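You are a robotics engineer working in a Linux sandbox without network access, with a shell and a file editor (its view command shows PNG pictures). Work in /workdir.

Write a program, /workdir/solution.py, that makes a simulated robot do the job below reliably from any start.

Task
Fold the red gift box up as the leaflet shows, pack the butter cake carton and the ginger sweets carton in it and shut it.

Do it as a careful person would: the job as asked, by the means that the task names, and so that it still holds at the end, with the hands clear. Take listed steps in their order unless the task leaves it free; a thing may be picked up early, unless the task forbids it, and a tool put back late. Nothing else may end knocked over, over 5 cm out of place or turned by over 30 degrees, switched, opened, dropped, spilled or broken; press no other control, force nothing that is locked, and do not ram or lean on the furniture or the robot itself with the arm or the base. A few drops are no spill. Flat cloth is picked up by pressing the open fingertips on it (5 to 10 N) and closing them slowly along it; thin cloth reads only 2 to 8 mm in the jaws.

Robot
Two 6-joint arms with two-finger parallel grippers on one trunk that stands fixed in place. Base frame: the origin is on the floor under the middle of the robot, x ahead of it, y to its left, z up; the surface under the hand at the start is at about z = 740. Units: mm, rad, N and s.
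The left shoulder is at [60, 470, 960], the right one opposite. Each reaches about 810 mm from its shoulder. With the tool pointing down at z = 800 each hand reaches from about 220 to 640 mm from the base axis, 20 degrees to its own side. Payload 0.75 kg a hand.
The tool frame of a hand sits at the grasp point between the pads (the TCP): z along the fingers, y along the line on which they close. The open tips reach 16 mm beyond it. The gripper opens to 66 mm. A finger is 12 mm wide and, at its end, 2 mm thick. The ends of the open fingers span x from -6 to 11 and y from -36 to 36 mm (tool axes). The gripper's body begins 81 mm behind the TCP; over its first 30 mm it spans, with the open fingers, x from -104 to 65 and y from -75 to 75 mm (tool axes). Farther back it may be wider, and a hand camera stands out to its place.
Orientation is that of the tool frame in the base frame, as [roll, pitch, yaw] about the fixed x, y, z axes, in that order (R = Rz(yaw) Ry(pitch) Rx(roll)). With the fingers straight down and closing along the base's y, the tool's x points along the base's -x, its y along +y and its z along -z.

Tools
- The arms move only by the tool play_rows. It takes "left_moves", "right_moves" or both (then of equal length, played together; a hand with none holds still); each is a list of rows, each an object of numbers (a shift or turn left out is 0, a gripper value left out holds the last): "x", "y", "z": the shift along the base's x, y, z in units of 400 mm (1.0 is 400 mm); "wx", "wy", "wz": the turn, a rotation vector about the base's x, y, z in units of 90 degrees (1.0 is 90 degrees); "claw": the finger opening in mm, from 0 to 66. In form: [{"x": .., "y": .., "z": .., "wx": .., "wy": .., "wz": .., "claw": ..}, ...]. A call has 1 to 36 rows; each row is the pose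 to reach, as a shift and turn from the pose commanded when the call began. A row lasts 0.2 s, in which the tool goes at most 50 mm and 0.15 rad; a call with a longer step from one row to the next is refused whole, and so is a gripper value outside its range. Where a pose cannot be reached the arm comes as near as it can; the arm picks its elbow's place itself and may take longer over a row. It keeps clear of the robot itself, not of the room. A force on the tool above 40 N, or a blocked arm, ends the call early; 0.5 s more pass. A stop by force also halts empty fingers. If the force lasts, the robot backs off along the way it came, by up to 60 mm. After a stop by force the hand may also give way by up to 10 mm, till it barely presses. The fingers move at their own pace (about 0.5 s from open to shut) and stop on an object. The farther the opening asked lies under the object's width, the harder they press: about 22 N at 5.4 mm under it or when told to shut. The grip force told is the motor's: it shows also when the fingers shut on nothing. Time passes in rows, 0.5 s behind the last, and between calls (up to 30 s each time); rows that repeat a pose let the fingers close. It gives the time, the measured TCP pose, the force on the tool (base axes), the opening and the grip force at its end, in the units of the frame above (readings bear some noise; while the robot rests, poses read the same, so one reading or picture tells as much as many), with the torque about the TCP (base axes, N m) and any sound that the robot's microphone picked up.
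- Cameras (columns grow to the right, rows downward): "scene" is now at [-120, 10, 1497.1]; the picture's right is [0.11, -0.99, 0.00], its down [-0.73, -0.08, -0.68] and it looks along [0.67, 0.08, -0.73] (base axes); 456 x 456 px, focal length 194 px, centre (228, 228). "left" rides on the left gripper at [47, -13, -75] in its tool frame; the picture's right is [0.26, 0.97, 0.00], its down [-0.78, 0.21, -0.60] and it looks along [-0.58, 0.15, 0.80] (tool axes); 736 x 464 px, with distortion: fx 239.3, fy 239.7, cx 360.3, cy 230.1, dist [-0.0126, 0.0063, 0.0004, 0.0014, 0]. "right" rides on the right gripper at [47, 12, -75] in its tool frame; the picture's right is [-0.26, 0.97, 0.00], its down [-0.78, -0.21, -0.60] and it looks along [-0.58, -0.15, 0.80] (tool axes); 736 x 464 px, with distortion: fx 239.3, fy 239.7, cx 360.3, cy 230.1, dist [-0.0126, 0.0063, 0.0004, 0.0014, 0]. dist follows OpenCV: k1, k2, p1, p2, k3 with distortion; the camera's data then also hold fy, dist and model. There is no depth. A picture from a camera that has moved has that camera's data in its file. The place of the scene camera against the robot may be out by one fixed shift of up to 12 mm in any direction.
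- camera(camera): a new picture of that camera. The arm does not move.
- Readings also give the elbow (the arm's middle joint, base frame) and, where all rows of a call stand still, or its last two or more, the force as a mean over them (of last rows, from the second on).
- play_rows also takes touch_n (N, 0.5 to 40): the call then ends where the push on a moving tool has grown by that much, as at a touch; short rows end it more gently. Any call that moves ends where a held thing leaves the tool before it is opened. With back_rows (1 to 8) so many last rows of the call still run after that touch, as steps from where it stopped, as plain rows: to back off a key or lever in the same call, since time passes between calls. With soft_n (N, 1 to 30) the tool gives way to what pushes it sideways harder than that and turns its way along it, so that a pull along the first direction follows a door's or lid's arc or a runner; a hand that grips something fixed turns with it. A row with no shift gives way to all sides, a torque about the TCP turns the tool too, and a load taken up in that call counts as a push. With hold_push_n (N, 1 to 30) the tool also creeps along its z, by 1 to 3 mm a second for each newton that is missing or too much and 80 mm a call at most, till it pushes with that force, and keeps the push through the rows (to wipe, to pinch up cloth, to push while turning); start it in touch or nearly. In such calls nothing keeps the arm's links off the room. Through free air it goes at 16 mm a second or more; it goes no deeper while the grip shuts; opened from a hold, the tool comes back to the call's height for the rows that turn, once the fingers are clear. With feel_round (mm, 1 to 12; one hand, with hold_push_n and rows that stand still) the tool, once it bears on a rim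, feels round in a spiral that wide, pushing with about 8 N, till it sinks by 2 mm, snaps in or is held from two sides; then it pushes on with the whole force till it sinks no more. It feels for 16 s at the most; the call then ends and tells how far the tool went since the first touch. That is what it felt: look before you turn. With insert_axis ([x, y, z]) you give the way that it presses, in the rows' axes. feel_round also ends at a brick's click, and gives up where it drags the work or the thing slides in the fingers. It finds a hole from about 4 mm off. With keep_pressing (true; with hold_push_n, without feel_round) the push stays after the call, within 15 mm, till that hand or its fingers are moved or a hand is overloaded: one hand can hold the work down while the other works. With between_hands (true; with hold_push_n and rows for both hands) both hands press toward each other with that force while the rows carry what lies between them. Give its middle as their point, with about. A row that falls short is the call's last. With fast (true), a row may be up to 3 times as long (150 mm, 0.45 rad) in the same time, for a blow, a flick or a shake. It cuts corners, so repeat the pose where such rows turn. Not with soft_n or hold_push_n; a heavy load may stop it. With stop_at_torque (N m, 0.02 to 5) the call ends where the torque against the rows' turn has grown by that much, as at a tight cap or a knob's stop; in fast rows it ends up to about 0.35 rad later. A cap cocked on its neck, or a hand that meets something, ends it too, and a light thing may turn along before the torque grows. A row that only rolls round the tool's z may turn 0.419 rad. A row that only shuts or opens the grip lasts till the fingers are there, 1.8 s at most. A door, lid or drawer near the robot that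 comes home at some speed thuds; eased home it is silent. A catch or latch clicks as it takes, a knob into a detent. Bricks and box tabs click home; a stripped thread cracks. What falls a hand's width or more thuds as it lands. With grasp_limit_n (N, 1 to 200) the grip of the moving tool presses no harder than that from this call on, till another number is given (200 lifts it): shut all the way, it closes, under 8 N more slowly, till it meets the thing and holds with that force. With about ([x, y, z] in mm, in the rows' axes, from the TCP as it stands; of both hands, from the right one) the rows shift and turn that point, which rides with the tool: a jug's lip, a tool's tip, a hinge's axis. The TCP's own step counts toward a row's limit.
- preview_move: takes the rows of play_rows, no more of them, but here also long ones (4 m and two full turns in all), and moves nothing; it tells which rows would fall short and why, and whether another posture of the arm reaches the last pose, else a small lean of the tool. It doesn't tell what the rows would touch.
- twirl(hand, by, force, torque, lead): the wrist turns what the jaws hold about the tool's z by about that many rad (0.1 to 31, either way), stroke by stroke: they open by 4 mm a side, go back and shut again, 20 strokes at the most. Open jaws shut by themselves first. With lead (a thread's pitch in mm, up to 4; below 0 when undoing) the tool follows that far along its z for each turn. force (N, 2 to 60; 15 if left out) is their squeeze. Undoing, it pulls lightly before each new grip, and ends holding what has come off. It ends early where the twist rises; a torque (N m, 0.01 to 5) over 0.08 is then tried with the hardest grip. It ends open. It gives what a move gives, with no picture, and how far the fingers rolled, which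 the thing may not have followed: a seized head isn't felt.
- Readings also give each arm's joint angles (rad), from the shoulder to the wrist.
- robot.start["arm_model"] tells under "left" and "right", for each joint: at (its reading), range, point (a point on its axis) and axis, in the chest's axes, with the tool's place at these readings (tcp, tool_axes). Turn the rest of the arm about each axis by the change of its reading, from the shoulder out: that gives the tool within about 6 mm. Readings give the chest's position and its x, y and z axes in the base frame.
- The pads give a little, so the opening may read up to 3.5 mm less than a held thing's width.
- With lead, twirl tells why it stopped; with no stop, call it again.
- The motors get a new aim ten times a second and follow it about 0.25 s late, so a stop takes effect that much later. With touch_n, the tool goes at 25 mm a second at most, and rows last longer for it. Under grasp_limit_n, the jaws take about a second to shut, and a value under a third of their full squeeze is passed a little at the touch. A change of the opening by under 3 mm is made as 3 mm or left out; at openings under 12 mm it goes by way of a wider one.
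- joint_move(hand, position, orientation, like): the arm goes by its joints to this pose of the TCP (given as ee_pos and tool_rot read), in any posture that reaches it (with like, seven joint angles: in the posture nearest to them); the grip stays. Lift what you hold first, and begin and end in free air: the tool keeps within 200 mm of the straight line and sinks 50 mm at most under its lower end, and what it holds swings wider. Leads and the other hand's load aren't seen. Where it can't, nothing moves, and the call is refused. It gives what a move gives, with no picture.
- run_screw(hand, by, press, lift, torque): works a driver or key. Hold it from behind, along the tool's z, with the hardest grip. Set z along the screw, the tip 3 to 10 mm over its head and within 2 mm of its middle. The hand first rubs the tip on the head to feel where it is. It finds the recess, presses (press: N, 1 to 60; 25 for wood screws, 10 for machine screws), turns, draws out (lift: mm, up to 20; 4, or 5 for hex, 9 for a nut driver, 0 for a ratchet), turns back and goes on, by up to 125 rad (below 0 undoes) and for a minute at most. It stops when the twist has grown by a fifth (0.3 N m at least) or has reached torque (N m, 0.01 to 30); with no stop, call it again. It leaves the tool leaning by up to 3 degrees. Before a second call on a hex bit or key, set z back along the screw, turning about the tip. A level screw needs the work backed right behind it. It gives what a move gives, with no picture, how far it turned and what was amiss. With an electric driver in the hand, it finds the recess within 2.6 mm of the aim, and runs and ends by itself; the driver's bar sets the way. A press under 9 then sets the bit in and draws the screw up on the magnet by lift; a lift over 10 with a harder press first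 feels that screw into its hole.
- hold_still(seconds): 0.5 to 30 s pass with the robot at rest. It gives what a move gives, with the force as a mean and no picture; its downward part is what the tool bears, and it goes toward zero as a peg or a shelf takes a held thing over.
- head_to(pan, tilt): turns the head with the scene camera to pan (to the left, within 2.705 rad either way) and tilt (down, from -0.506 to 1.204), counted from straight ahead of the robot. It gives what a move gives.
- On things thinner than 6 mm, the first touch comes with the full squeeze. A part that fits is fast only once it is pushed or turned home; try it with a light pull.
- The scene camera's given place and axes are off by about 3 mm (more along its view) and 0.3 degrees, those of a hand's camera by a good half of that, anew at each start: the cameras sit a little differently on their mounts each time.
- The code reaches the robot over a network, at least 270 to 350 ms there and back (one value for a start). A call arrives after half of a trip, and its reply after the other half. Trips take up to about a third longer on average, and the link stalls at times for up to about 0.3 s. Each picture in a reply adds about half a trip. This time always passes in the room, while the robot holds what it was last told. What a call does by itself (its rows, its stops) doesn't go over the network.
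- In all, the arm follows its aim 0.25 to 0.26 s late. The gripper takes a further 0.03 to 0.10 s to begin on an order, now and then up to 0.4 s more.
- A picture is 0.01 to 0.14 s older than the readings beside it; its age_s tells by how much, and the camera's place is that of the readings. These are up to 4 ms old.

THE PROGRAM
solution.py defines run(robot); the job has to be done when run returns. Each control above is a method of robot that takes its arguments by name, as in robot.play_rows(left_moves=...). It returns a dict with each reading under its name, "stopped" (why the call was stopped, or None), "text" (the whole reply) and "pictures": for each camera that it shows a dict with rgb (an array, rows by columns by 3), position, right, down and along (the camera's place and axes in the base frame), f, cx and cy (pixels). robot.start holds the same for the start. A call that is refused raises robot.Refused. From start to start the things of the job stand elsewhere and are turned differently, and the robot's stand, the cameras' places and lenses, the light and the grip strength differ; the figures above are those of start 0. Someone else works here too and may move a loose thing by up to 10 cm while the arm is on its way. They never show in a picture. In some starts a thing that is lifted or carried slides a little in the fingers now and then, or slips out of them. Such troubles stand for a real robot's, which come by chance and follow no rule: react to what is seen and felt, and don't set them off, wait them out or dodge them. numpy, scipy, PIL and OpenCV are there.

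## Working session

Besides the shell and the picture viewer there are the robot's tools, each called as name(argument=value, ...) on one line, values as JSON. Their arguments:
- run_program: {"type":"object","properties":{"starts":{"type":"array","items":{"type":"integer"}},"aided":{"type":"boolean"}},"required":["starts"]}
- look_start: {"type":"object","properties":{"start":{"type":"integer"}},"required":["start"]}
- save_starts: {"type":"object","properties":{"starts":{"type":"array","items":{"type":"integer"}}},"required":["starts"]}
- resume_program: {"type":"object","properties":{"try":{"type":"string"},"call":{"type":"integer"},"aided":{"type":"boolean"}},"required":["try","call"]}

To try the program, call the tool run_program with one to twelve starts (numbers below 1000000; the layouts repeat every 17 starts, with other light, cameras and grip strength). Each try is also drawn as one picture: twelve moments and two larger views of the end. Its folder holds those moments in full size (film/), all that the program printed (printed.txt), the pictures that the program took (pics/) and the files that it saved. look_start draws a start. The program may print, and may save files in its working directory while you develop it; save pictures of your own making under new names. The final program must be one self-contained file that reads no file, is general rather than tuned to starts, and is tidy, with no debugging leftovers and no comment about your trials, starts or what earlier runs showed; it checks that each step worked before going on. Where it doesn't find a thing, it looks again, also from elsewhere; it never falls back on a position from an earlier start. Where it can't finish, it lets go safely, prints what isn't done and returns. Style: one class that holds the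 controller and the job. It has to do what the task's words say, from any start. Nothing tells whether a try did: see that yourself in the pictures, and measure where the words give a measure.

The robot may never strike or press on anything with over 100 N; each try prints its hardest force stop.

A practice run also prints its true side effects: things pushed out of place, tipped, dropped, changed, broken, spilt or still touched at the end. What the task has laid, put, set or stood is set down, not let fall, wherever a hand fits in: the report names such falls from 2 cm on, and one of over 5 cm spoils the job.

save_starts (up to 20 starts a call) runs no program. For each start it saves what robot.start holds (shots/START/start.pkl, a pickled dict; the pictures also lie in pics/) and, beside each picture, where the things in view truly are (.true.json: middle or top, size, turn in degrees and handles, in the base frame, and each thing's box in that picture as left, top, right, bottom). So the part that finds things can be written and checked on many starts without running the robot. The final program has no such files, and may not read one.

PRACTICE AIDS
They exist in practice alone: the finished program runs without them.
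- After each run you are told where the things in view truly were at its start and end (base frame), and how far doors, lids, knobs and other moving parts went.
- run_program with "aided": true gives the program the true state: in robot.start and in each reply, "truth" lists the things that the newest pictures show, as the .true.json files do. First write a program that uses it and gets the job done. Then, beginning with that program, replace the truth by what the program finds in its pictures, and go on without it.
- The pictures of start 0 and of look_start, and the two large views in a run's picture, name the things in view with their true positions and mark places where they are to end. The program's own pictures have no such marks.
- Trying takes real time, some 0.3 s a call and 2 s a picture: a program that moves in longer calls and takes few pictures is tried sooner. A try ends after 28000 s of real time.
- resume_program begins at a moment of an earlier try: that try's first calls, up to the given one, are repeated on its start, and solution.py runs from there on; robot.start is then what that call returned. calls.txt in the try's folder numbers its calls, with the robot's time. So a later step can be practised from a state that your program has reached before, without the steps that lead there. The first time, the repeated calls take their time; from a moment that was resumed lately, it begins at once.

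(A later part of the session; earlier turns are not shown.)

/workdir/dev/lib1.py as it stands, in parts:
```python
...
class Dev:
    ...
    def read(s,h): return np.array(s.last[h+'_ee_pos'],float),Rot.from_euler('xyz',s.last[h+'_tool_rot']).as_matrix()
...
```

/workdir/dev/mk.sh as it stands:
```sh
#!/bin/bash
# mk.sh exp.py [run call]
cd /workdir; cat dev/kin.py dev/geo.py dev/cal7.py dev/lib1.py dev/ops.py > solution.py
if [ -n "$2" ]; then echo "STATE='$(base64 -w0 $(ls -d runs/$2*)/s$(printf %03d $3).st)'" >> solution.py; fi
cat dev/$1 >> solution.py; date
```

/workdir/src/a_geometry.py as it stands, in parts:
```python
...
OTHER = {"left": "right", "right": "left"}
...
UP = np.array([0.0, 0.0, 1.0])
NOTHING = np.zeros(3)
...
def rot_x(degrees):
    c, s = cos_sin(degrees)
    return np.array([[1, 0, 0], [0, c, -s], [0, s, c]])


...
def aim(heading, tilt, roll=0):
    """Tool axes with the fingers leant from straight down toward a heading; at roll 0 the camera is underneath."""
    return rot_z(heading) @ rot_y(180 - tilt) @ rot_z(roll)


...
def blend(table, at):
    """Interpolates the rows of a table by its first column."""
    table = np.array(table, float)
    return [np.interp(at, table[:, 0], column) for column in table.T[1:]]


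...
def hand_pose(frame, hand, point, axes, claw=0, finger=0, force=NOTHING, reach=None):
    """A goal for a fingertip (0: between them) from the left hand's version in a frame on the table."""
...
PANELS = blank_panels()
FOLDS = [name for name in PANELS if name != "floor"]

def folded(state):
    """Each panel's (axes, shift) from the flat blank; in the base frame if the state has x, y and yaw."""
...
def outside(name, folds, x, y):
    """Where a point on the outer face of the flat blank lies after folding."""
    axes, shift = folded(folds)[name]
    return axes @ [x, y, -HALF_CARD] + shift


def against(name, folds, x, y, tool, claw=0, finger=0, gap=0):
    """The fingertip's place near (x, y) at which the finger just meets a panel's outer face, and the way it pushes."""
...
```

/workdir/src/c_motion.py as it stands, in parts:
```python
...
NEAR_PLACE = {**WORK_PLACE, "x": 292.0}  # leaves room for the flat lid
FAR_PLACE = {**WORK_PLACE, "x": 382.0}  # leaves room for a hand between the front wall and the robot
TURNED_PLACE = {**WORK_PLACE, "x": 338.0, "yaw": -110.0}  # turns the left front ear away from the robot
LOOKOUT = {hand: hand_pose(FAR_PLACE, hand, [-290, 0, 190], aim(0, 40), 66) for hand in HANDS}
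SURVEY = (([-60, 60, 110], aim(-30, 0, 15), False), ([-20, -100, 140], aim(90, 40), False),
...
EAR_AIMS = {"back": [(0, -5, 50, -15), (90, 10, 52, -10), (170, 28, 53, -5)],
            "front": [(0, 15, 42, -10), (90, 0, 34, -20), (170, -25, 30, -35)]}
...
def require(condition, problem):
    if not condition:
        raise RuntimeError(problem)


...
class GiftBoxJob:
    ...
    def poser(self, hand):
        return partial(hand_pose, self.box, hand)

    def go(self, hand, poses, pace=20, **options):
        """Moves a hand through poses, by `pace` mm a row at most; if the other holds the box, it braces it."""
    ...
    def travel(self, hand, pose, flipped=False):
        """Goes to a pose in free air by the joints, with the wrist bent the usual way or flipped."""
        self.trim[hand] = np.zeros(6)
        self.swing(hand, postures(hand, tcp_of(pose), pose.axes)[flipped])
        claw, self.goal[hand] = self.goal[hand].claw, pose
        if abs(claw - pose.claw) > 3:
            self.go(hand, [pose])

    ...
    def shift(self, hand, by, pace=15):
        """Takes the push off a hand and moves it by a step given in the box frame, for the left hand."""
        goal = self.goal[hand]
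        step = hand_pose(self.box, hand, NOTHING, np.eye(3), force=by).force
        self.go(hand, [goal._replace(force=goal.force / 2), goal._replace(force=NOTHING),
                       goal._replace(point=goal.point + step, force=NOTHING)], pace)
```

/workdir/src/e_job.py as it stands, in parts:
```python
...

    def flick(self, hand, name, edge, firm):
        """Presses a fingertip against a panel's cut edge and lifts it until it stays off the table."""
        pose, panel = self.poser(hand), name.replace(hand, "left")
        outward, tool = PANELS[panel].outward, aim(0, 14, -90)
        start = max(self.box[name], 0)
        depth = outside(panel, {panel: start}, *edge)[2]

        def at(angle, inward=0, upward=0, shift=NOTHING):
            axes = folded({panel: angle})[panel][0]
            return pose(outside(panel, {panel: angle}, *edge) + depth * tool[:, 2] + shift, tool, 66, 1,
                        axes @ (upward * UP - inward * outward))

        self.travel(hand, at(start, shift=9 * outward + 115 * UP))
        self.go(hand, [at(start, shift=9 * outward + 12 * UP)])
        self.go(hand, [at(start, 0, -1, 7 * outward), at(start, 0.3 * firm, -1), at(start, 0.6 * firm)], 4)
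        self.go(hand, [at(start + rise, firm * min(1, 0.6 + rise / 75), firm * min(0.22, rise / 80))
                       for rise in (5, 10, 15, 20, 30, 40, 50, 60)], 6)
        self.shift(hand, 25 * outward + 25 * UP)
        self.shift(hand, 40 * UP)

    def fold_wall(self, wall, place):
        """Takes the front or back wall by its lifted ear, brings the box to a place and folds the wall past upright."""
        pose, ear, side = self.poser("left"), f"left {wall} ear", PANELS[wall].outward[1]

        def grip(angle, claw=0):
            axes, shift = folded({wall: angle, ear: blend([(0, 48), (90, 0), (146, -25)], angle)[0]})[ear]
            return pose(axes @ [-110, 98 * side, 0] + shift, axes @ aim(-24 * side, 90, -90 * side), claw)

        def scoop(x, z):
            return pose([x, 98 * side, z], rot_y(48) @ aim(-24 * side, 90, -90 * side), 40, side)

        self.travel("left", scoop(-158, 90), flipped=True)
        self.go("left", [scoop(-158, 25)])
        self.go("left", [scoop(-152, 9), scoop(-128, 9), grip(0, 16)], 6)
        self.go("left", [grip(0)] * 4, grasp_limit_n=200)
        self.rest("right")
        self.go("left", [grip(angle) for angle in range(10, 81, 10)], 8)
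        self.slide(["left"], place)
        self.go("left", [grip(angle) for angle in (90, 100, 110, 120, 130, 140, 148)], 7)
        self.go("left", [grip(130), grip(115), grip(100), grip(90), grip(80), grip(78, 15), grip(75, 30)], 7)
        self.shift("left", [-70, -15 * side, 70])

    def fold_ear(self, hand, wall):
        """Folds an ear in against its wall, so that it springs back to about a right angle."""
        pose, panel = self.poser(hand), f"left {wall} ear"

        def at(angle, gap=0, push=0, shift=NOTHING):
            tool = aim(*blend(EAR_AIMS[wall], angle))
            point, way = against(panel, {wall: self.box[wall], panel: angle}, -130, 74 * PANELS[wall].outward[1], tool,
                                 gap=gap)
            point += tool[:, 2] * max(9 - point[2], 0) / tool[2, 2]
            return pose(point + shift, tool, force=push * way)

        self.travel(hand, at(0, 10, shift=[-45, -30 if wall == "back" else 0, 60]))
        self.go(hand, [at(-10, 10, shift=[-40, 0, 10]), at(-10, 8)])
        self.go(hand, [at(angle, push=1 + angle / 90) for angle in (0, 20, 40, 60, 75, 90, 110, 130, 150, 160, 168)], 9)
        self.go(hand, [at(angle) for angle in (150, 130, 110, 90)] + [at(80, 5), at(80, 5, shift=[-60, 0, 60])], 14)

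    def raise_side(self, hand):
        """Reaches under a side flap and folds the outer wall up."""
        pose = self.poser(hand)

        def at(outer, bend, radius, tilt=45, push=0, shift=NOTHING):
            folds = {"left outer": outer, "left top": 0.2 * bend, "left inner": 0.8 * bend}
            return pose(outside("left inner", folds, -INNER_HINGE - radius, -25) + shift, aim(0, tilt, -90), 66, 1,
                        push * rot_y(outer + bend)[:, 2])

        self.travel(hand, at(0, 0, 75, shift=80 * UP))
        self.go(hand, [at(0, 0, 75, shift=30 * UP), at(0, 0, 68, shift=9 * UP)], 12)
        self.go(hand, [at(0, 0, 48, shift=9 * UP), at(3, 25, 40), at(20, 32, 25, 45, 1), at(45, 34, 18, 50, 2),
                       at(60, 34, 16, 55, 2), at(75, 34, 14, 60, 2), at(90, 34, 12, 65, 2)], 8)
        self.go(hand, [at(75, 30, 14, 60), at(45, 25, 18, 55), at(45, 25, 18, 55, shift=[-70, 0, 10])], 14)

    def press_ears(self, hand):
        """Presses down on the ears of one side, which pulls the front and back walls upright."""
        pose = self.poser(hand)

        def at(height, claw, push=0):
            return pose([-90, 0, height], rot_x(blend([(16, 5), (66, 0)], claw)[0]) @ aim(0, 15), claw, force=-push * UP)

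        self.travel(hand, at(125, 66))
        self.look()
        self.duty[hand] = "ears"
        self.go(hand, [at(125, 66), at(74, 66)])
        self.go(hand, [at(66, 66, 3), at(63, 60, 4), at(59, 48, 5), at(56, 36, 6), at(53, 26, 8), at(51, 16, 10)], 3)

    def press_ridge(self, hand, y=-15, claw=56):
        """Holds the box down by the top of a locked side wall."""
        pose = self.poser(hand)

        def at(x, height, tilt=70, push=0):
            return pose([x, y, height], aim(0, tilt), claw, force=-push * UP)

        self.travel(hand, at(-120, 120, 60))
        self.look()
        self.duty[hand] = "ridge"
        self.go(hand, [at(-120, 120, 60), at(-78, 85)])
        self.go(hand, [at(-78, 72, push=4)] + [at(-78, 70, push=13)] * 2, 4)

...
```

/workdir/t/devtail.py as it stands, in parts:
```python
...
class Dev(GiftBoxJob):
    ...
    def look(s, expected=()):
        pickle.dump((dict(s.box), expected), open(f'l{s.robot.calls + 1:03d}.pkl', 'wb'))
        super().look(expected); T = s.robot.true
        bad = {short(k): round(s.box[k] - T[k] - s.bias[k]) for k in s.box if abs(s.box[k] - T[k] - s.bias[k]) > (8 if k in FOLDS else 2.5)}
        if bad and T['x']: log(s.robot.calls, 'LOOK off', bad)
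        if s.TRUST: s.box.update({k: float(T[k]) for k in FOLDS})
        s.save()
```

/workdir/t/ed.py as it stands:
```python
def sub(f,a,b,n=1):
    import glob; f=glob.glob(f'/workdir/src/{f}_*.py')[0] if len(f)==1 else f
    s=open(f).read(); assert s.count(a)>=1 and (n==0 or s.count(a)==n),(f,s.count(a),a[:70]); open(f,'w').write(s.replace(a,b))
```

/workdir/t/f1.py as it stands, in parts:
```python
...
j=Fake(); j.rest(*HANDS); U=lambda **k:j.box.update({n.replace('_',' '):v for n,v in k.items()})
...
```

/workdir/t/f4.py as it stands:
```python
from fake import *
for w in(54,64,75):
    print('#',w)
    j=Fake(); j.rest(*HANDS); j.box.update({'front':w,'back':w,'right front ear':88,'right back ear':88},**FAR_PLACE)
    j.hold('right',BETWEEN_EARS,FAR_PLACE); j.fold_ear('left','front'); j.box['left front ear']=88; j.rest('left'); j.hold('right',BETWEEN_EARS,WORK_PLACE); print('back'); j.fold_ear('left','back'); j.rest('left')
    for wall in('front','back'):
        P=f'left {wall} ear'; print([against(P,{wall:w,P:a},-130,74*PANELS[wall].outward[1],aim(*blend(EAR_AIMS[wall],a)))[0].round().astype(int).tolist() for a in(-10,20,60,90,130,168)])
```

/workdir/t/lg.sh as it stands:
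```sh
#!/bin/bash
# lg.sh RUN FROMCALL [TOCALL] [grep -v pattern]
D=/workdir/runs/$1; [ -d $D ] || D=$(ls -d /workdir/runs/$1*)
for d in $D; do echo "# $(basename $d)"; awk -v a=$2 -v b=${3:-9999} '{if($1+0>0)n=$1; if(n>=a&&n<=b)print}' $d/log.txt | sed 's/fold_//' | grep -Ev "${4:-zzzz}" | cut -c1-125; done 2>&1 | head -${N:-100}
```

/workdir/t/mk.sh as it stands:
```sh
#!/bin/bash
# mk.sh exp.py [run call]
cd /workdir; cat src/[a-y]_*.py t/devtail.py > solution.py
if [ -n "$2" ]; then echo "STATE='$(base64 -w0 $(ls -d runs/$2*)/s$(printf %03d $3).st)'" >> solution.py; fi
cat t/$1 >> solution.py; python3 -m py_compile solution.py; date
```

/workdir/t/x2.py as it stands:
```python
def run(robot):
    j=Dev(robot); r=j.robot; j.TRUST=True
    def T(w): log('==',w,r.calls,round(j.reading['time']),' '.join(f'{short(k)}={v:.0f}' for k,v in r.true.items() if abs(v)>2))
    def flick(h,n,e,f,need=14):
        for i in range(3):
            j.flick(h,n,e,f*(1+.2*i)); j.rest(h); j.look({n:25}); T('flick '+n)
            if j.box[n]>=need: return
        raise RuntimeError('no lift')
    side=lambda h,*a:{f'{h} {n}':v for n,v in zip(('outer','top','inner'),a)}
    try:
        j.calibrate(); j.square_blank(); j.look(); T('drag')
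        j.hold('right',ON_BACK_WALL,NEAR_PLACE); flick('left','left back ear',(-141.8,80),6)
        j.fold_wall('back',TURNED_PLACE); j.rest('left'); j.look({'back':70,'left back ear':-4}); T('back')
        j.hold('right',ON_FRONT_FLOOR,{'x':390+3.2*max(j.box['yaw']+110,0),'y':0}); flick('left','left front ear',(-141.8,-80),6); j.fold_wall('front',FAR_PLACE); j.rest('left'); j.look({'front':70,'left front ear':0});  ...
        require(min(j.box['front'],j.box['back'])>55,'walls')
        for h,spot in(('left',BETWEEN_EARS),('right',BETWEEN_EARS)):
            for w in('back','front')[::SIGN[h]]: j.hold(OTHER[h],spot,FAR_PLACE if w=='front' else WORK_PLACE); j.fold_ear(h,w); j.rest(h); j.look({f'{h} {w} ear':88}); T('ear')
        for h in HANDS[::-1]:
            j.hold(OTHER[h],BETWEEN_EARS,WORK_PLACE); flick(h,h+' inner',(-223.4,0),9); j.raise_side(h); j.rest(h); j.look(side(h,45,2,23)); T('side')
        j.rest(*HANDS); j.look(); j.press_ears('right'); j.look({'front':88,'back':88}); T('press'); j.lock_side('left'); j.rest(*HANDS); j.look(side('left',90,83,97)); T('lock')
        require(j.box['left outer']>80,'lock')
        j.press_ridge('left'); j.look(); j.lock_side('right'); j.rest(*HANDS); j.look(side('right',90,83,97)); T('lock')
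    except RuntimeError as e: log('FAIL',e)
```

```bash
cd /workdir/t; python3 - <<'E'
from ed import sub
s=open('../src/e_job.py').read()
a=s.index('    def fold_ear'); b=s.index('    def raise_side')
s=s[:a]+'''    def fold_ear(self, hand, wall):
        """Folds an ear in against its wall, so that it springs back to a right angle, and stands the wall up again."""
        pose, ear, side = self.poser(hand), f"left {wall} ear", PANELS[wall].outward[1]

        def on(panel, folds, x, y, gap=0, push=0, shift=NOTHING):
            tool = aim(*blend(EAR_AIMS[wall], folds.get(ear, 0)))
            point, way = against(panel, {wall: self.box[wall], **folds}, x, y * side, tool, gap=gap)
            return pose(point + tool[:, 2] * max(9 - point[2], 0) / tool[2, 2] + shift, tool, force=push * way)

        def on_ear(angle, **how):
            return on(ear, {ear: angle}, -130, 74, **how)

        def on_wall(angle, **how):
            return on(wall, {wall: angle}, -78, 88, **how)

        self.travel(hand, on_ear(0, gap=10, shift=[-45, -15 - 15 * side, 60]))
        self.go(hand, [on_ear(-10, gap=10, shift=[-40, 0, 10]), on_ear(-10, gap=8)])
        self.go(hand, [on_ear(angle, push=1 + angle / 90) for angle in (0, 20, 40, 60, 75, 90, 110, 130, 150, 160, 168)], 9)
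        self.go(hand, [on_ear(angle) for angle in (150, 130, 110, 90)] + [on_wall(50, gap=3, shift=[-35, 0, 0])], 14)
        self.go(hand, [on_wall(50, gap=3), on_wall(70, push=1), on_wall(88, push=2), on_wall(68)], 9)
        self.shift(hand, [-75, 0, 55])

'''+s[b:]
open('../src/e_job.py','w').write(s)
sub('e','for angle in (150, 130, 110, 90)] +','for angle in (150, 130, 110, 90, 60)] +')
sub('c','"x": 382.0}','"x": 390.0}')
sub('c','LOOKOUT = {hand: hand_pose(FAR_PLACE, hand, [-290, 0, 190]','LOOKOUT = {hand: hand_pose(FAR_PLACE, hand, [-290, -8, 190]')
sub('x2.py',"j.look({f'{h} {w} ear':88})","j.look({f'{h} {w} ear':88,w:72})")
E
sed -i '$d' f4.py; sed -i '$d' f4.py; python3 f4.py; ./mk.sh x2.py
```

```text
# 54
fold_ear +16 l  go rail/platform=0
fold_ear +17 l  go rail/platform=8
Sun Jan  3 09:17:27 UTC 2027Traceback (most recent call last):
  File "/workdir/t/f4.py", line 5, in <module>
    j.hold('right',BETWEEN_EARS,FAR_PLACE); j.fold_ear('left','front'); j.box['left front ear']=88; j.rest('left'); j.hold('right',BETWEEN_EARS,WORK_PLACE); print('back'); j.fold_ear('left','back'); j.rest('left')
                                            ~~~~~~~~~~^^^^^^^^^^^^^^^^
  File "<string>", line 922, in fold_ear
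  File "<string>", line 917, in on_wall
  File "<string>", line 910, in on
  File "<string>", line 243, in against
    return umr_maximum(a, axis, None, out, keepdims, initial, where)
ValueError: zero-size array to reduction operation maximum which has no identity
```

```bash
cd /workdir/t; python3 - <<'E'
from ed import sub
sub('a','    outline = PANELS[name].outline\n    edges','    outline = cv2.convexHull(PANELS[name].outline.astype(np.float32))[:, 0]\n    edges')
E
python3 f4.py; ./mk.sh x2.py
```

```text
# 54
fold_ear +16 l  go rail/platform=0
fold_ear +17 l  go rail/platform=8
back
fold_ear +16 l  go rail/leaflet=-7
fold_ear +17 l  go rail/left front ear=-1
fold_ear +18 l  go rail/leaflet=-1
fold_ear +19 l  go rail/leaflet=-1 rail/left wing=-7 d405/left wing=-1
fold_ear +20 l  go shift rail/left wing=-6
# 64
fold_ear +16 l  go rail/platform=10
back
fold_ear +17 l  go rail/left front ear=2
fold_ear +18 l  go rail/leaflet=-1
fold_ear +19 l  go rail/leaflet=-1 d405/left wing=-8 rail/left wing=-8
fold_ear +20 l  go shift rail/left wing=-8 d405/left wing=-6
# 75
hold +7 r  slide cam/lid=0
back
fold_ear +17 l  go rail/left wing=1
fold_ear +18 l  go rail/leaflet=-1
fold_ear +19 l  go rail/leaflet=-1 rail/left wing=-9 d405/left wing=-9
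fold_ear +20 l  go shift rail/left wing=-8 d405/left wing=-8
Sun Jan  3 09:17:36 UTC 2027
```

```bash
cd /workdir/t; python3 - <<'E'
from ed import sub
sub('e','''        def on(panel, folds, x, y, gap=0, push=0, shift=NOTHING):
            tool = aim(*blend(EAR_AIMS[wall], folds.get(ear, 0)))
''','''        def on(panel, angle, x, y, tool, gap=0, push=0, shift=NOTHING):
''')
sub('e','{wall: self.box[wall], **folds}','{wall: self.box[wall], panel: angle}')
sub('e','on(ear, {ear: angle}, -130, 74, **how)','on(ear, angle, -130, 74, aim(*blend(EAR_AIMS[wall], angle)), **how)')
sub('e','on(wall, {wall: angle}, -78, 88, **how)','on(wall, angle, -79, 95, aim(-12, 62) if wall == "back" else aim(12, 42), **how)')
E
python3 f4.py; ./mk.sh x2.py
```

```text
# 54
fold_ear +15 l  go rail/platform=0
fold_ear +16 l  go rail/platform=8
back
fold_ear +15 l  go rail/leaflet=-7
fold_ear +16 l  go rail/left front ear=-1
fold_ear +17 l  go cam/table=1 rail/leaflet=-1
fold_ear +18 l  go rail/leaflet=-1 cam/table=1 rail/left wing=-5
fold_ear +19 l  go shift rail/left wing=0
# 64
fold_ear +15 l  go rail/platform=10
back
fold_ear +16 l  go rail/left front ear=2
fold_ear +17 l  go cam/table=1 rail/leaflet=-1
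fold_ear +18 l  go rail/leaflet=-1 cam/table=1 rail/left wing=-2
# 75
hold +7 r  slide cam/lid=0
back
fold_ear +16 l  go rail/left wing=1
fold_ear +17 l  go cam/table=1 rail/leaflet=-1
fold_ear +18 l  go rail/leaflet=-1 cam/table=1
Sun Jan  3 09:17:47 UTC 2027
```

run_program(starts=[0,1,14], aided=true)

```text
start 0: the program ran to its end; ended at 600 s after 321 calls; force stops 0; side effects: month box is still touched; picture: runs/070_start0/film.png
truly, at the start (base frame, mm): red gift box middle [357.0, -31.0, 741.0], turned -112.0 degrees; butter cake carton middle [430.0, 350.0, 750.0], turned -140.0 degrees; red gift box inside top [361.0, -33.0, 743.0], turned -112.0 degrees; ginger sweets carton middle [431.0, -326.0, 749.0], turned 28.0 degrees; red gift box left front ear middle [319.0, 108.0, 741.0], turned to -0.0 degrees (shut 90.0, open 0.0); red gift box left outer wall middle [403.0, 85.0, 741.0], turned to -0.0 degrees (shut 90.0, open 0.0); red gift box left wall top middle [416.0, 118.0, 741.0], turned to 0.0 degrees (shut 90.0, open 0.0); red gift box left inner wall middle [428.0, 149.0, 741.0], turned to 0.0 degrees (shut 90.0, open 0.0); red gift box front wall middle [275.0, 1.0, 741.0], turned to 0.0 degrees (shut 90.0, open 0.0); red gift box right outer wall middle [311.0, -147.0, 741.0], turned to -0.0 degrees (shut 90.0, open 0.0); red gift box right wall top middle [298.0, -180.0, 741.0], turned to 0.0 degrees (shut 90.0, open 0.0); red gift box right back ear middle [395.0, -170.0, 741.0], turned to 0.0 degrees (shut 90.0, open 0.0); red gift box right inner wall middle [285.0, -212.0, 741.0], turned to 0.0 degrees (shut 90.0, open 0.0); red gift box left back ear middle [480.0, 44.0, 741.0], turned to 0.0 degrees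 (shut 90.0, open 0.0); red gift box right front ear middle [234.0, -106.0, 741.0], turned to -0.0 degrees (shut 90.0, open 0.0); red gift box back wall middle [439.0, -64.0, 741.0], turned to -0.0 degrees (shut 90.0, open 0.0)
truly, at the end (base frame, mm): red gift box middle [365.0, -1.0, 741.0], turned -87.0 degrees; butter cake carton middle [430.0, 350.0, 750.0], turned -140.0 degrees; red gift box inside top [369.0, -1.0, 743.0], turned -87.0 degrees; ginger sweets carton middle [431.0, -326.0, 749.0], turned 28.0 degrees; red gift box right front ear middle [328.0, -94.0, 777.0], turned to 87.5 degrees (shut 90.0, open 0.0); red gift box right outer wall middle [370.0, -119.0, 762.0], turned to 40.4 degrees (shut 90.0, open 0.0); red gift box right back ear middle [417.0, -92.0, 780.0], turned to 84.2 degrees (shut 90.0, open 0.0); red gift box front wall middle [300.0, -4.0, 772.0], turned to 74.2 degrees (shut 90.0, open 0.0); red gift box back wall middle [435.0, 2.0, 770.0], turned to 63.4 degrees (shut 90.0, open 0.0); red gift box right wall top middle [371.0, -145.0, 785.0], turned to 1.2 degrees (shut 90.0, open 0.0); red gift box right inner wall middle [372.0, -159.0, 816.0], turned to 26.3 degrees (shut 90.0, open 0.0); red gift box left front ear middle [320.0, 88.0, 777.0], turned to 86.9 degrees (shut 90.0, open 0.0); red gift box left back ear middle [408.0, 92.0, 780.0], turned to 86.4 degrees (shut 90.0, open 0.0); red gift box lid middle [474.0, 4.0, 847.0], turned to -0.2 degrees (shut 90.0, open 0.0); red gift box right lid wing middle [479.0, -102.0, 847.0], turned to 0.0 degrees (shut 90.0, open 0.0); red gift box left outer wall middle [359.0, 123.0, 743.0], turned to 3.0 degrees (shut 90.0, open 0.0)
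truly, parts that move: red gift box left front ear turns from 90 (shut) to 0 (open) degrees: -0 at the start, -22 to 172 on the way, 86.9 at the end; red gift box left outer wall turns from 90 (shut) to 0 (open) degrees: -0 at the start, -0 to 18.7 on the way, 3 at the end; red gift box left wall top turns from 90 (shut) to 0 (open) degrees: 0 at the start, 0 to 23 on the way, 7.1 at the end; red gift box left inner wall turns from 90 (shut) to 0 (open) degrees: 0 at the start, 0 to 18.1 on the way, 4.4 at the end; red gift box front wall turns from 90 (shut) to 0 (open) degrees: 0 at the start, 0 to 141.2 on the way, 74.2 at the end; red gift box right outer wall turns from 90 (shut) to 0 (open) degrees: -0 at the start, -0 to 89.3 on the way, 40.4 at the end; red gift box right wall top turns from 90 (shut) to 0 (open) degrees: 0 at the start, 0 to 5.5 on the way, 1.2 at the end; red gift box right back ear turns from 90 (shut) to 0 (open) degrees: 0 at the start, -7.1 to 162.6 on the way, 84.2 at the end

start 1: the program ran to its end; ended at 623 s after 326 calls; force stops 1, the hardest at 40 N; side effects: month box right front ear is still touched; month box left side is still touched; month box left inner is still touched; picture: runs/070_start1/film.png
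truly, at the start (base frame, mm): red gift box middle [352.0, 19.0, 741.0], turned -60.0 degrees; butter cake carton middle [434.0, 337.0, 750.0], turned -26.0 degrees; red gift box inside top [355.0, 21.0, 743.0], turned -60.0 degrees; ginger sweets carton middle [429.0, -320.0, 749.0], turned 123.0 degrees; red gift box right front ear middle [335.0, -124.0, 741.0], turned to -0.0 degrees (shut 90.0, open 0.0); red gift box right outer wall middle [415.0, -89.0, 741.0], turned to -0.0 degrees (shut 90.0, open 0.0); red gift box right wall top middle [432.0, -119.0, 741.0], turned to 0.0 degrees (shut 90.0, open 0.0); red gift box front wall middle [276.0, -25.0, 741.0], turned to 0.0 degrees (shut 90.0, open 0.0); red gift box right inner wall middle [450.0, -148.0, 741.0], turned to 0.0 degrees (shut 90.0, open 0.0); red gift box left outer wall middle [289.0, 127.0, 741.0], turned to -0.0 degrees (shut 90.0, open 0.0); red gift box left back ear middle [369.0, 162.0, 741.0], turned to 0.0 degrees (shut 90.0, open 0.0); red gift box left wall top middle [271.0, 157.0, 741.0], turned to 0.0 degrees (shut 90.0, open 0.0); red gift box left inner wall middle [254.0, 187.0, 741.0], turned to 0.0 degrees (shut 90.0, open 0.0); red gift box right back ear middle [485.0, -36.0, 741.0], turned to 0.0 degrees (shut 90.0, open 0.0); red gift box back wall middle [428.0, 64.0, 741.0], turned to -0.0 degrees (shut 90.0, open 0.0); red gift box left front ear middle [219.0, 75.0, 741.0], turned to -0.0 degrees (shut 90.0, open 0.0)
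truly, at the end (base frame, mm): red gift box middle [369.0, -1.0, 741.0], turned -92.0 degrees; butter cake carton middle [434.0, 337.0, 750.0], turned -26.0 degrees; red gift box inside top [373.0, -1.0, 743.0], turned -92.0 degrees; ginger sweets carton middle [429.0, -320.0, 749.0], turned 123.0 degrees; red gift box left wall top middle [373.0, 90.0, 808.0], turned to 30.2 degrees (shut 90.0, open 0.0); red gift box left inner wall middle [372.0, 69.0, 786.0], turned to 110.6 degrees (shut 90.0, open 0.0); red gift box left outer wall middle [373.0, 92.0, 773.0], turned to 90.7 degrees (shut 90.0, open 0.0); red gift box right front ear middle [335.0, -86.0, 771.0], turned to 96.9 degrees (shut 90.0, open 0.0); red gift box right back ear middle [408.0, -95.0, 778.0], turned to 82.8 degrees (shut 90.0, open 0.0); red gift box right outer wall middle [365.0, -118.0, 762.0], turned to 40.5 degrees (shut 90.0, open 0.0); red gift box right wall top middle [364.0, -144.0, 785.0], turned to 1.3 degrees (shut 90.0, open 0.0); red gift box left back ear middle [415.0, 87.0, 778.0], turned to 92.4 degrees (shut 90.0, open 0.0); red gift box right inner wall middle [363.0, -159.0, 816.0], turned to 25.3 degrees (shut 90.0, open 0.0); red gift box front wall middle [314.0, 2.0, 773.0], turned to 91.5 degrees (shut 90.0, open 0.0); red gift box right lid wing middle [458.0, -109.0, 854.0], turned to 0.1 degrees (shut 90.0, open 0.0); red gift box back wall middle [436.0, -3.0, 772.0], turned to 72.3 degrees (shut 90.0, open 0.0)
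truly, parts that move: red gift box right front ear turns from 90 (shut) to 0 (open) degrees: -0 at the start, -7.4 to 172 on the way, 96.9 at the end; red gift box right outer wall turns from 90 (shut) to 0 (open) degrees: -0 at the start, -0 to 89.5 on the way, 40.5 at the end; red gift box right wall top turns from 90 (shut) to 0 (open) degrees: 0 at the start, -0.4 to 9 on the way, 1.3 at the end; red gift box front wall turns from 90 (shut) to 0 (open) degrees: 0 at the start, 0 to 141.9 on the way, 91.5 at the end; red gift box right inner wall turns from 90 (shut) to 0 (open) degrees: 0 at the start, -0.1 to 51.8 on the way, 25.3 at the end; red gift box left outer wall turns from 90 (shut) to 0 (open) degrees: -0 at the start, -0 to 91 on the way, 90.7 at the end; red gift box left back ear turns from 90 (shut) to 0 (open) degrees: 0 at the start, -22.8 to 171.3 on the way, 92.4 at the end; red gift box left wall top turns from 90 (shut) to 0 (open) degrees: 0 at the start, -0.2 to 54 on the way, 30.2 at the end

start 14: the program ran to its end; ended at 674 s after 352 calls; force stops 1, the hardest at 40 N; side effects: month box right front ear is still touched; month box left side is still touched; month box left inner is still touched; picture: runs/070_start14/film.png
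truly, at the start (base frame, mm): red gift box middle [326.0, -22.0, 741.0], turned -64.0 degrees; butter cake carton middle [391.0, 305.0, 750.0], turned 162.0 degrees; red gift box inside top [329.0, -20.0, 743.0], turned -64.0 degrees; ginger sweets carton middle [339.0, -379.0, 749.0], turned 154.0 degrees; red gift box left back ear middle [352.0, 120.0, 741.0], turned to 0.0 degrees (shut 90.0, open 0.0); red gift box left outer wall middle [270.0, 90.0, 741.0], turned to -0.0 degrees (shut 90.0, open 0.0); red gift box left wall top middle [255.0, 122.0, 741.0], turned to 0.0 degrees (shut 90.0, open 0.0); red gift box left inner wall middle [240.0, 152.0, 741.0], turned to 0.0 degrees (shut 90.0, open 0.0); red gift box left lid wing middle [436.0, 150.0, 741.0], turned to 0.0 degrees (shut 90.0, open 0.0); red gift box back wall middle [405.0, 18.0, 741.0], turned to -0.0 degrees (shut 90.0, open 0.0); red gift box left front ear middle [197.0, 43.0, 741.0], turned to -0.0 degrees (shut 90.0, open 0.0); red gift box lid middle [482.0, 56.0, 741.0], turned to -0.0 degrees (shut 90.0, open 0.0); red gift box front wall middle [247.0, -61.0, 741.0], turned to 0.0 degrees (shut 90.0, open 0.0); red gift box tuck flap middle [556.0, 93.0, 741.0], turned to -0.0 degrees (shut 90.0, open 0.0); red gift box right back ear middle [454.0, -86.0, 741.0], turned to 0.0 degrees (shut 90.0, open 0.0); red gift box right front ear middle [299.0, -163.0, 741.0], turned to -0.0 degrees (shut 90.0, open 0.0)
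truly, at the end (base frame, mm): red gift box middle [365.0, 4.0, 741.0], turned -90.0 degrees; butter cake carton middle [391.0, 305.0, 750.0], turned 162.0 degrees; red gift box inside top [369.0, 4.0, 743.0], turned -90.0 degrees; ginger sweets carton middle [339.0, -379.0, 749.0], turned 154.0 degrees; red gift box left wall top middle [365.0, 96.0, 808.0], turned to 31.1 degrees (shut 90.0, open 0.0); red gift box left inner wall middle [365.0, 76.0, 785.0], turned to 112.7 degrees (shut 90.0, open 0.0); red gift box left front ear middle [334.0, 94.0, 771.0], turned to 89.8 degrees (shut 90.0, open 0.0); red gift box left outer wall middle [365.0, 98.0, 773.0], turned to 89.4 degrees (shut 90.0, open 0.0); red gift box right front ear middle [334.0, -85.0, 771.0], turned to 92.8 degrees (shut 90.0, open 0.0); red gift box right back ear middle [406.0, -89.0, 778.0], turned to 83.6 degrees (shut 90.0, open 0.0); red gift box right outer wall middle [365.0, -113.0, 762.0], turned to 41.2 degrees (shut 90.0, open 0.0); red gift box right wall top middle [365.0, -139.0, 786.0], turned to 3.3 degrees (shut 90.0, open 0.0); red gift box left back ear middle [406.0, 94.0, 778.0], turned to 89.3 degrees (shut 90.0, open 0.0); red gift box right inner wall middle [365.0, -156.0, 815.0], turned to 18.6 degrees (shut 90.0, open 0.0); red gift box front wall middle [309.0, 4.0, 773.0], turned to 91.5 degrees (shut 90.0, open 0.0); red gift box right lid wing middle [456.0, -101.0, 855.0], turned to 0.0 degrees (shut 90.0, open 0.0)
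truly, parts that move: red gift box left back ear turns from 90 (shut) to 0 (open) degrees: 0 at the start, -23.2 to 166.9 on the way, 89.3 at the end; red gift box left outer wall turns from 90 (shut) to 0 (open) degrees: -0 at the start, -0 to 90.6 on the way, 89.4 at the end; red gift box left wall top turns from 90 (shut) to 0 (open) degrees: 0 at the start, 0 to 59.5 on the way, 31.1 at the end; red gift box left inner wall turns from 90 (shut) to 0 (open) degrees: 0 at the start, 0 to 113.4 on the way, 112.7 at the end; red gift box left lid wing turns from 90 (shut) to 0 (open) degrees: 0 at the start, 0 to 0.1 on the way, 0 at the end; red gift box back wall turns from 90 (shut) to 0 (open) degrees: -0 at the start, -0 to 141.9 on the way, 70.8 at the end; red gift box left front ear turns from 90 (shut) to 0 (open) degrees: -0 at the start, -23.2 to 172 on the way, 89.8 at the end; red gift box lid turns from 90 (shut) to 0 (open) degrees: -0 at the start, -0.6 to -0 on the way, -0.6 at the end
```

```bash
cd /workdir; t/lg.sh 070_start1 178 400 "flick [LR].*\| $| ear [LR].*\| $|pin|hold"; t/lg.sh 070_start0 255 400 "pin|hold|,(8|9|1[0-9])[0-9] e"; t/lg.sh 070_start14 250 400 "pin|hold|,(8|9|1[0-9])[0-9] e|raise"
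```

```text
# 070_start1
181 ear L -50,-55,20 e1,-5,-2 F-9,-6,4 c0 | F=58 lfe=172
182 ear L -117,-113,9 e-1,-2,0 F3,4,0 c0 | lfe=90
183 ear L -79,-90,29 e0,0,-1 F1,1,5 c0 | F=75
189 LOOK off {'lfe': -65}
== ear 189 350 F=75 B=60 lfe=90 lbe=4 x=390 y=3 yaw=-88
190 slide R -62,2,4 e-5,7,1 F10,14,11 c0 | x=369 y=-4
200 ear L -53,58,21 e-2,2,-1 F-7,-7,5 c0 | B=57 lbe=171
201 ear L -115,96,18 e-1,0,0 F-3,-11,6 c0 | lbe=88
202 ear L -79,81,30 e0,-1,-2 F-5,-10,6 c0 | B=71
== ear 207 384 F=74 B=71 lfe=90 lbe=88 x=367 yaw=-90
208 rest R -56,0,111 e0,1,-4 F-1,-1,-7 c0 | x=368
222 ear R -55,54,21 e-4,2,-1 F-8,-7,4 c0 | B=54 rbe=161
223 ear R -116,96,16 e-2,0,-2 F-4,-11,5 c0 | rbe=83
224 ear R -80,81,28 e-1,-2,-4 F-4,-13,6 c0 | B=71
== ear 229 427 F=74 B=71 lfe=90 lbe=88 rbe=83 x=368 yaw=-89
230 slide L -52,-10,4 e8,-15,1 F-10,-18,29 c0 | B=68 x=381
241 ear R -51,-55,20 e0,-5,-2 F-10,-6,5 c0 | F=56 rfe=172
242 ear R -117,-112,13 e0,-1,4 F4,3,1 c0 | F=58 rfe=90
243 ear R -79,-91,30 e0,-1,1 F3,2,3 c0 | F=75
== ear 249 465 F=75 B=67 lfe=86 lbe=88 rfe=90 rbe=83 x=387 yaw=-90
250 slide L -62,3,4 e-3,7,1 F8,12,15 c0 | B=65 x=368 y=8
260 flick R -192,-1,55 e3,-1,2 F-9,-5,2 c66 | rt=9 ri=52
261 flick R -219,1,76 e0,1,-2 F7,8,-4 c66 | rt=-0 ri=23
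== flick right inner 265 492 F=75 B=65 lfe=86 lbe=88 rfe=90 rbe=83 ri=23 x=366 y=7 yaw=-89
267 raise_side R -231,-26,9 e0,-1,0 F-4,-8,5 c66 | 
268 raise_side R -85,-27,82 e2,-2,0 F-6,-8,7 c65 | rbe=89 ro=90 rt=5 ri=33
269 raise_side R -218,-25,78 e2,0,1 F4,8,-7 c66 | ro=42 rt=1 ri=26
270 rest TRAVEL right rbe=83
== side 272 509 F=75 B=65 lfe=86 lbe=88 rfe=90 rbe=83 ro=42 ri=26 x=366 y=7 yaw=-89
287 flick L -193,-1,56 e2,-1,3 F-9,-2,2 c66 | lt=8 li=53
288 flick L -220,0,77 e-1,0,-1 F6,8,-5 c65 | lt=-0 li=23
== flick left inner 292 544 F=75 B=65 lfe=86 lbe=88 li=23 rfe=89 rbe=83 ro=42 ri=26 x=366 y=8 yaw=-89
294 raise_side L -230,-25,9 e1,0,0 F-4,-6,5 c65 | 
295 raise_side L -86,-26,84 e1,-1,2 F-5,-7,8 c65 | lfe=89 lo=89 lt=6 li=36
296 raise_side L -221,-27,79 e-1,-2,1 F3,8,-8 c65 | lo=42 lt=1 li=26
== side 299 561 F=74 B=65 lfe=90 lbe=88 lo=42 li=26 rfe=89 rbe=83 ro=42 ri=26 x=366 y=9 yaw=-89
309 press_ears R -89,-2,73 e1,-2,-1 F4,3,3 c66 | 
310 press_ears R -91,-1,51 e-1,-1,0 F4,5,18 c16 | F=92 B=71
== press 312 579 F=92 B=71 lfe=90 lbe=88 lo=42 li=26 rfe=88 rbe=83 ro=41 ri=25 x=366 y=8 yaw=-89
315 lock_side L -175,-20,57 e-3,0,-2 F-3,-5,6 c40 | 
316 lock_side L -89,-22,81 e-3,-2,-3 F-14,-8,9 c39 | lbe=92 lo=90 lt=17 li=36
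317 lock_side L -72,-21,71 e1,-1,3 F-5,-6,17 c40 | lfe=96 lbe=98 lt=54 li=54
318 lock_side L -71,-21,65 e5,-1,5 F1,-1,14 c40 | lfe=110 lbe=96 lt=45 li=82
319 lock_side L -149,-20,81 e1,0,1 F-5,-7,5 c45 | lfe=91 lbe=88 lo=51 lt=28 li=42
320 !! play_rows ['stopped in row 22 (left hand): the held thing left the tool; the commanded pose is now the measured one']
321 lock_side L -66,-18,68 e0,2,2 F-3,-2,-5 c34 | lo=88 lt=39 li=65 rfe=94 y=4
322 lock_side L -62,-17,46 e12,3,22 F-6,-5,15 c36 | lbe=90 lo=90 lt=33 li=106
323 lock_side L -66,-16,47 e12,4,23 F6,-1,24 c33 | lt=29 li=111
324 lock_side L -74,-15,56 e11,5,32 F3,-3,20 c19 | lt=26 li=113 rfe=95 ro=41 x=368 y=2 yaw=-92
325 lock_side L -74,-14,57 e11,6,33 F-17,-13,24 c19 | 
326 !! play_rows ['stopped in row 6 (left hand): the force on the tool passed its limit at 40 N (the readings are from after 
326 lock_side L -70,-13,56 e15,7,32 F6,2,6 c19 | lfe=101 lbe=92 lt=30 li=110 rfe=97 y=0
FAIL a move was stopped: stopped in row 6 (left hand): the force on the tool passed its limit at 40 N (the readings are from 
# 070_start0
255 LOOK off {'rfe': -74}
== ear 255 477 F=75 B=66 lfe=87 lbe=86 rfe=91 rbe=84 x=395 y=-5 yaw=-88
256 slide L -62,2,4 e-4,7,1 F9,12,12 c0 | B=64 x=373 y=6
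264 flick R -233,-1,12 e0,-1,0 F1,3,4 c66 | 
265 flick R -222,-1,1 e1,-1,1 F-15,-12,9 c66 | 
266 flick R -192,0,55 e3,0,2 F-10,-3,4 c66 | rt=6 ri=55
267 flick R -221,0,77 e-1,0,-1 F7,9,-4 c66 | rt=0 ri=25
== flick right inner 271 504 F=74 B=64 lfe=87 lbe=86 rfe=90 rbe=84 ri=25 x=371 y=5 yaw=-88
273 raise_side R -232,-25,10 e-1,0,1 F-3,-7,6 c66 | 
275 raise_side R -219,-26,79 e0,-1,1 F4,9,-8 c66 | ro=42 rt=1 ri=26
276 rest TRAVEL right rbe=84
278 LOOK off {'rt': 16, 'ri': -12}
== side 278 520 F=74 B=64 lfe=87 lbe=86 rfe=90 rbe=84 ro=42 ri=26 x=371 y=4 yaw=-88
288 slide R -56,-4,4 e2,-1,1 F16,9,11 c0 | x=366 y=-4
296 flick L -234,-3,13 e-1,-3,1 F0,2,5 c66 | 
297 flick L -223,-1,1 e0,-1,1 F-13,-5,6 c66 | 
298 flick L -191,-3,50 e4,-3,-3 F-5,0,-5 c66 | lo=13 lt=23 li=18
299 flick L -220,0,78 e-1,0,0 F7,7,-5 c66 | lo=0 lt=6 li=4
== flick left inner 303 562 F=74 B=63 lfe=87 lbe=86 lt=6 li=4 rfe=88 rbe=84 ro=41 ri=26 x=366 y=-5 yaw=-88
305 flick L -232,-3,11 e-1,-3,-1 F1,0,4 c66 | 
306 flick L -218,-2,1 e4,-2,1 F-12,-8,3 c66 | 
307 flick L -186,-6,46 e4,-6,-5 F-6,-3,-3 c66 | lo=17 lt=22 li=16 ro=40 y=-2
308 flick L -215,-1,74 e0,-1,-2 F7,6,-5 c66 | lo=2 lt=7 li=4
== flick left inner 312 581 F=74 B=63 lfe=87 lbe=86 lt=7 li=4 rfe=88 rbe=84 ro=40 ri=26 x=365 yaw=-87
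314 flick L -232,-4,11 e-1,-4,-1 F2,2,5 c66 | 
315 flick L -214,-2,3 e8,-2,3 F-8,-6,5 c66 | lt=8
316 flick L -183,-7,46 e6,-7,-4 F-5,-4,-2 c66 | lo=19 lt=22 li=16
317 flick L -215,0,74 e-1,0,-1 F7,6,-5 c66 | lo=3 lt=7 li=4
== flick left inner 321 599 F=74 B=63 lfe=87 lbe=86 lo=3 lt=7 li=4 rfe=88 rbe=84 ro=40 ri=26 x=365 yaw=-87
FAIL no lift
# 070_start14
250 slide L -61,3,4 e-4,8,1 F10,13,12 c0 | B=64 x=367 y=8
258 flick R -232,-1,13 e0,-1,1 F2,2,5 c66 | 
259 flick R -224,-1,2 e0,-1,2 F-17,-11,9 c66 | 
260 flick R -188,-6,53 e6,-6,0 F-6,-4,-2 c66 | ro=11 rt=14 ri=35
261 flick R -219,1,77 e0,1,-1 F7,9,-4 c66 | ro=0 rt=0 ri=14
== flick right inner 265 490 F=75 B=64 lfe=88 lbe=86 rfe=90 rbe=84 ri=14 x=364 y=5 yaw=-88
267 flick R -227,-4,11 e1,-4,-1 F-1,0,5 c66 | 
268 flick R -217,-2,1 e2,-2,1 F-15,-9,10 c66 | 
269 flick R -177,-8,36 e1,-8,-10 F-10,-8,2 c66 | ro=11 rt=15 ri=39 y=4
270 flick R -203,0,70 e0,0,0 F8,8,-4 c66 | ro=0 rt=1 ri=16
== flick right inner 274 508 F=75 B=64 lfe=88 lbe=86 rfe=90 rbe=84 ri=16 x=364 y=4 yaw=-88
279 rest TRAVEL right rbe=84
281 LOOK off {'rt': 13}
== side 281 525 F=75 B=64 lfe=88 lbe=86 rfe=90 rbe=84 ro=43 rt=4 ri=19 x=364 y=4 yaw=-88
294 flick L -233,-2,11 e-1,-2,-1 F2,2,4 c66 | 
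295 flick L -222,0,0 e1,0,0 F-15,-8,4 c66 | 
296 flick L -191,-6,47 e3,-6,-6 F-3,0,-7 c66 | lo=10 lt=15 li=30
297 flick L -220,0,77 e0,0,-1 F7,8,-5 c66 | lo=0 lt=2 li=11
== flick left inner 301 560 F=75 B=64 lfe=88 lbe=86 li=11 rfe=90 rbe=84 ro=43 rt=3 ri=19 x=364 y=5 yaw=-88
303 flick L -229,-2,12 e0,-2,0 F2,2,4 c66 | 
304 flick L -217,-3,1 e3,-3,1 F-11,-4,6 c66 | 
305 flick L -178,-5,43 e3,-5,-4 F-9,-8,2 c66 | lo=12 lt=17 li=34 y=7
306 flick L -206,0,71 e0,0,0 F7,8,-6 c66 | lo=0 lt=3 li=13
== flick left inner 310 579 F=75 B=64 lfe=88 lbe=86 lt=3 li=13 rfe=90 rbe=84 ro=42 rt=3 ri=19 x=364 y=7 yaw=-88
312 flick L -226,-2,13 e2,-2,1 F1,2,4 c66 | 
313 flick L -215,-3,1 e4,-3,0 F-12,-6,6 c66 | 
314 flick L -177,-7,37 e1,-7,-8 F-9,-7,3 c66 | lo=12 lt=18 li=36 y=9
315 flick L -203,0,70 e1,0,0 F7,7,-5 c66 | lo=0 lt=4 li=15
== flick left inner 319 598 F=75 B=64 lfe=88 lbe=86 lt=4 li=15 rfe=90 rbe=84 ro=42 rt=3 ri=19 x=363 y=9 yaw=-88
324 rest TRAVEL left lbe=86
326 LOOK off {'lt': 10}
== side 326 614 F=75 B=64 lfe=90 lbe=86 lo=43 lt=7 li=18 rfe=90 rbe=84 ro=42 rt=3 ri=19 x=363 y=9 yaw=-88
336 press_ears R -90,-1,73 e0,-1,-1 F3,3,4 c66 | 
337 press_ears R -91,-1,51 e-1,-1,0 F4,5,17 c16 | F=92 B=71
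== press 339 632 F=92 B=71 lfe=90 lbe=86 lo=42 lt=7 li=18 rfe=89 rbe=84 ro=42 rt=3 ri=19 x=362 y=6 yaw=-89
342 lock_side L -172,-20,59 e1,0,1 F-3,-6,6 c40 | 
344 lock_side L -70,-18,74 e3,2,6 F-1,-2,16 c40 | lfe=99 lbe=100 lt=60 li=37 rfe=92
345 lock_side L -70,-20,66 e6,0,6 F4,0,13 c40 | lfe=94 lbe=95 lt=45 li=82
347 lock_side L -67,-20,67 e-1,0,1 F-6,-3,1 c33 | lt=39 li=67
348 lock_side L -62,-18,40 e12,2,16 F-6,-5,15 c40 | lbe=91 lo=90 lt=32 li=108 rfe=91
349 lock_side L -65,-18,40 e13,2,16 F14,2,27 c40 | lt=29 li=111
350 lock_side L -75,-19,50 e10,1,26 F0,-6,25 c23 | lbe=89 li=113 ro=41
351 lock_side L -77,-17,49 e8,3,25 F-19,-15,29 c22 | rfe=92 y=5
352 !! play_rows ['stopped in row 2 (left hand): the force on the tool passed its limit at 40 N (the readings are from after 
352 lock_side L -72,-16,50 e13,4,26 F6,4,3 c22 | lt=31 x=365
FAIL a move was stopped: stopped in row 2 (left hand): the force on the tool passed its limit at 40 N (the readings are from 
```

```bash
cd /workdir/t; python3 - <<'E'
from ed import sub
sub('e','-79, 95, aim(-12, 62)','-79, 98, aim(-12, 58)')
s=open('../src/e_job.py').read()
a=s.index('    def flick'); b=s.index('    def fold_wall')
s=s[:a]+'''    def free_edge(self, hand, name, rise=0):
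        """The middle of an ear's or side flap's cut edge and the panel's axes, as the left hand would meet them."""
        panel = name.replace(hand, "left")
        folds = {fold.replace(hand, "left"): self.box[fold] for fold in FOLDS if OTHER[hand] not in fold}
        folds[panel] += rise
        outline = PANELS[panel].outline
        return outside(panel, folds, *outline[outline[:, 0] == outline[:, 0].min()].mean(0)), folded(folds)[panel][0]

    def flick(self, hand, name):
        """Presses a fingertip against a panel's cut edge and lifts it until it stays off the table."""
        pose = self.poser(hand)
        firm, last_tilt = (6, 14) if "ear" in name else (9, -12)
        height = max(self.free_edge(hand, name)[0][2], 0)

        def at(rise, inward=0, upward=0, shift=NOTHING):
            edge, axes = self.free_edge(hand, name, rise)
            tool = aim(0, blend([(15, 14), (60, last_tilt)], rise)[0], -90)
            return pose(np.maximum(edge + height * tool[:, 2], [-999, -999, 0]) + shift, tool, 66, 1,
                        axes @ [inward, 0, upward])

        self.travel(hand, at(0, shift=[-9, 0, 115]))
        self.go(hand, [at(0, shift=[-9, 0, 12])])
        self.go(hand, [at(0, 0, -1, [-7, 0, 0]), at(0, 0.3 * firm, -1), at(0, 0.6 * firm)], 4)
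        self.go(hand, [at(rise, firm * min(1, 0.6 + rise / 75), firm * min(0.22, rise / 80))
                       for rise in (5, 10, 15, 20, 30, 40, 50, 60)], 6)
        self.shift(hand, [-25, 0, 25])
        self.shift(hand, 40 * UP)

'''+s[b:]
a=s.index('    def press_ears'); b=s.index('    def press_ridge')
s=s[:a]+'''    def press_ears(self, hand):
        """Presses down on the ears of one side, which pulls the front and back walls upright."""
        pose = self.poser(hand)

        def at(share, push=0, height=0):
            folds = {wall: self.box[wall] + share * (92 - self.box[wall]) for wall in WALLS}
            folds.update({f"left {wall} ear": 90 for wall in WALLS})
            front, back = (outside(f"left {wall} ear", folds, -134, 105.4 * PANELS[wall].outward[1]) for wall in WALLS)
            claw = min(back[1] - front[1], 66)
            return pose([-91, back[1] - claw / 2, (front[2] + back[2]) / 2 + height], rot_x(5) @ aim(0, 15), claw,
                        force=-push * UP)

        self.travel(hand, at(0, height=62))
        self.look()
        self.duty[hand] = "ears"
        self.go(hand, [at(0, height=62), at(0, height=10)])
        self.go(hand, [at(0, 2), at(0.2, 4), at(0.4, 5), at(0.6, 6), at(0.8, 8), at(1, 10)], 3)

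'''+s[b:]
open('../src/e_job.py','w').write(s)
sub('a','FOLDS = [name','WALLS = ("front", "back")\nFOLDS = [name')
sub('x2.py',"""def flick(h,n,e,f,need=14):""","def flick(h,n,*a):")
sub('x2.py',"j.flick(h,n,e,f*(1+.2*i))","j.flick(h,n)")
sub('x2.py',"j.box[n]>=need","j.free_edge(h,n)[0][2]>13")
sub('x2.py',"T('press');","T('press'); require(min(j.box['front'],j.box['back'])>82,'press');")
import re
s=open('f1.py').read(); s=re.sub(r",\(-\d+\.\d,-?\d+\),\d+\)",")",s); open('f1.py','w').write(s)
E
python3 f1.py | grep -v "lock_side\|leaflet" | cut -c1-150; ./mk.sh x2.py; grep -l "rock" ../runs/0[45]*/log.txt | tail -3
```

```text
fold_wall +11 l travel flipped=1
<module> +14 r  go shift rest rail/right wing=-3 rail/tuck=1
<module> +14 r travel rest rail/tuck=6
867.399999999999
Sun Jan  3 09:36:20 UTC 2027
../runs/054_start7/log.txt
../runs/059_start7/log.txt
```

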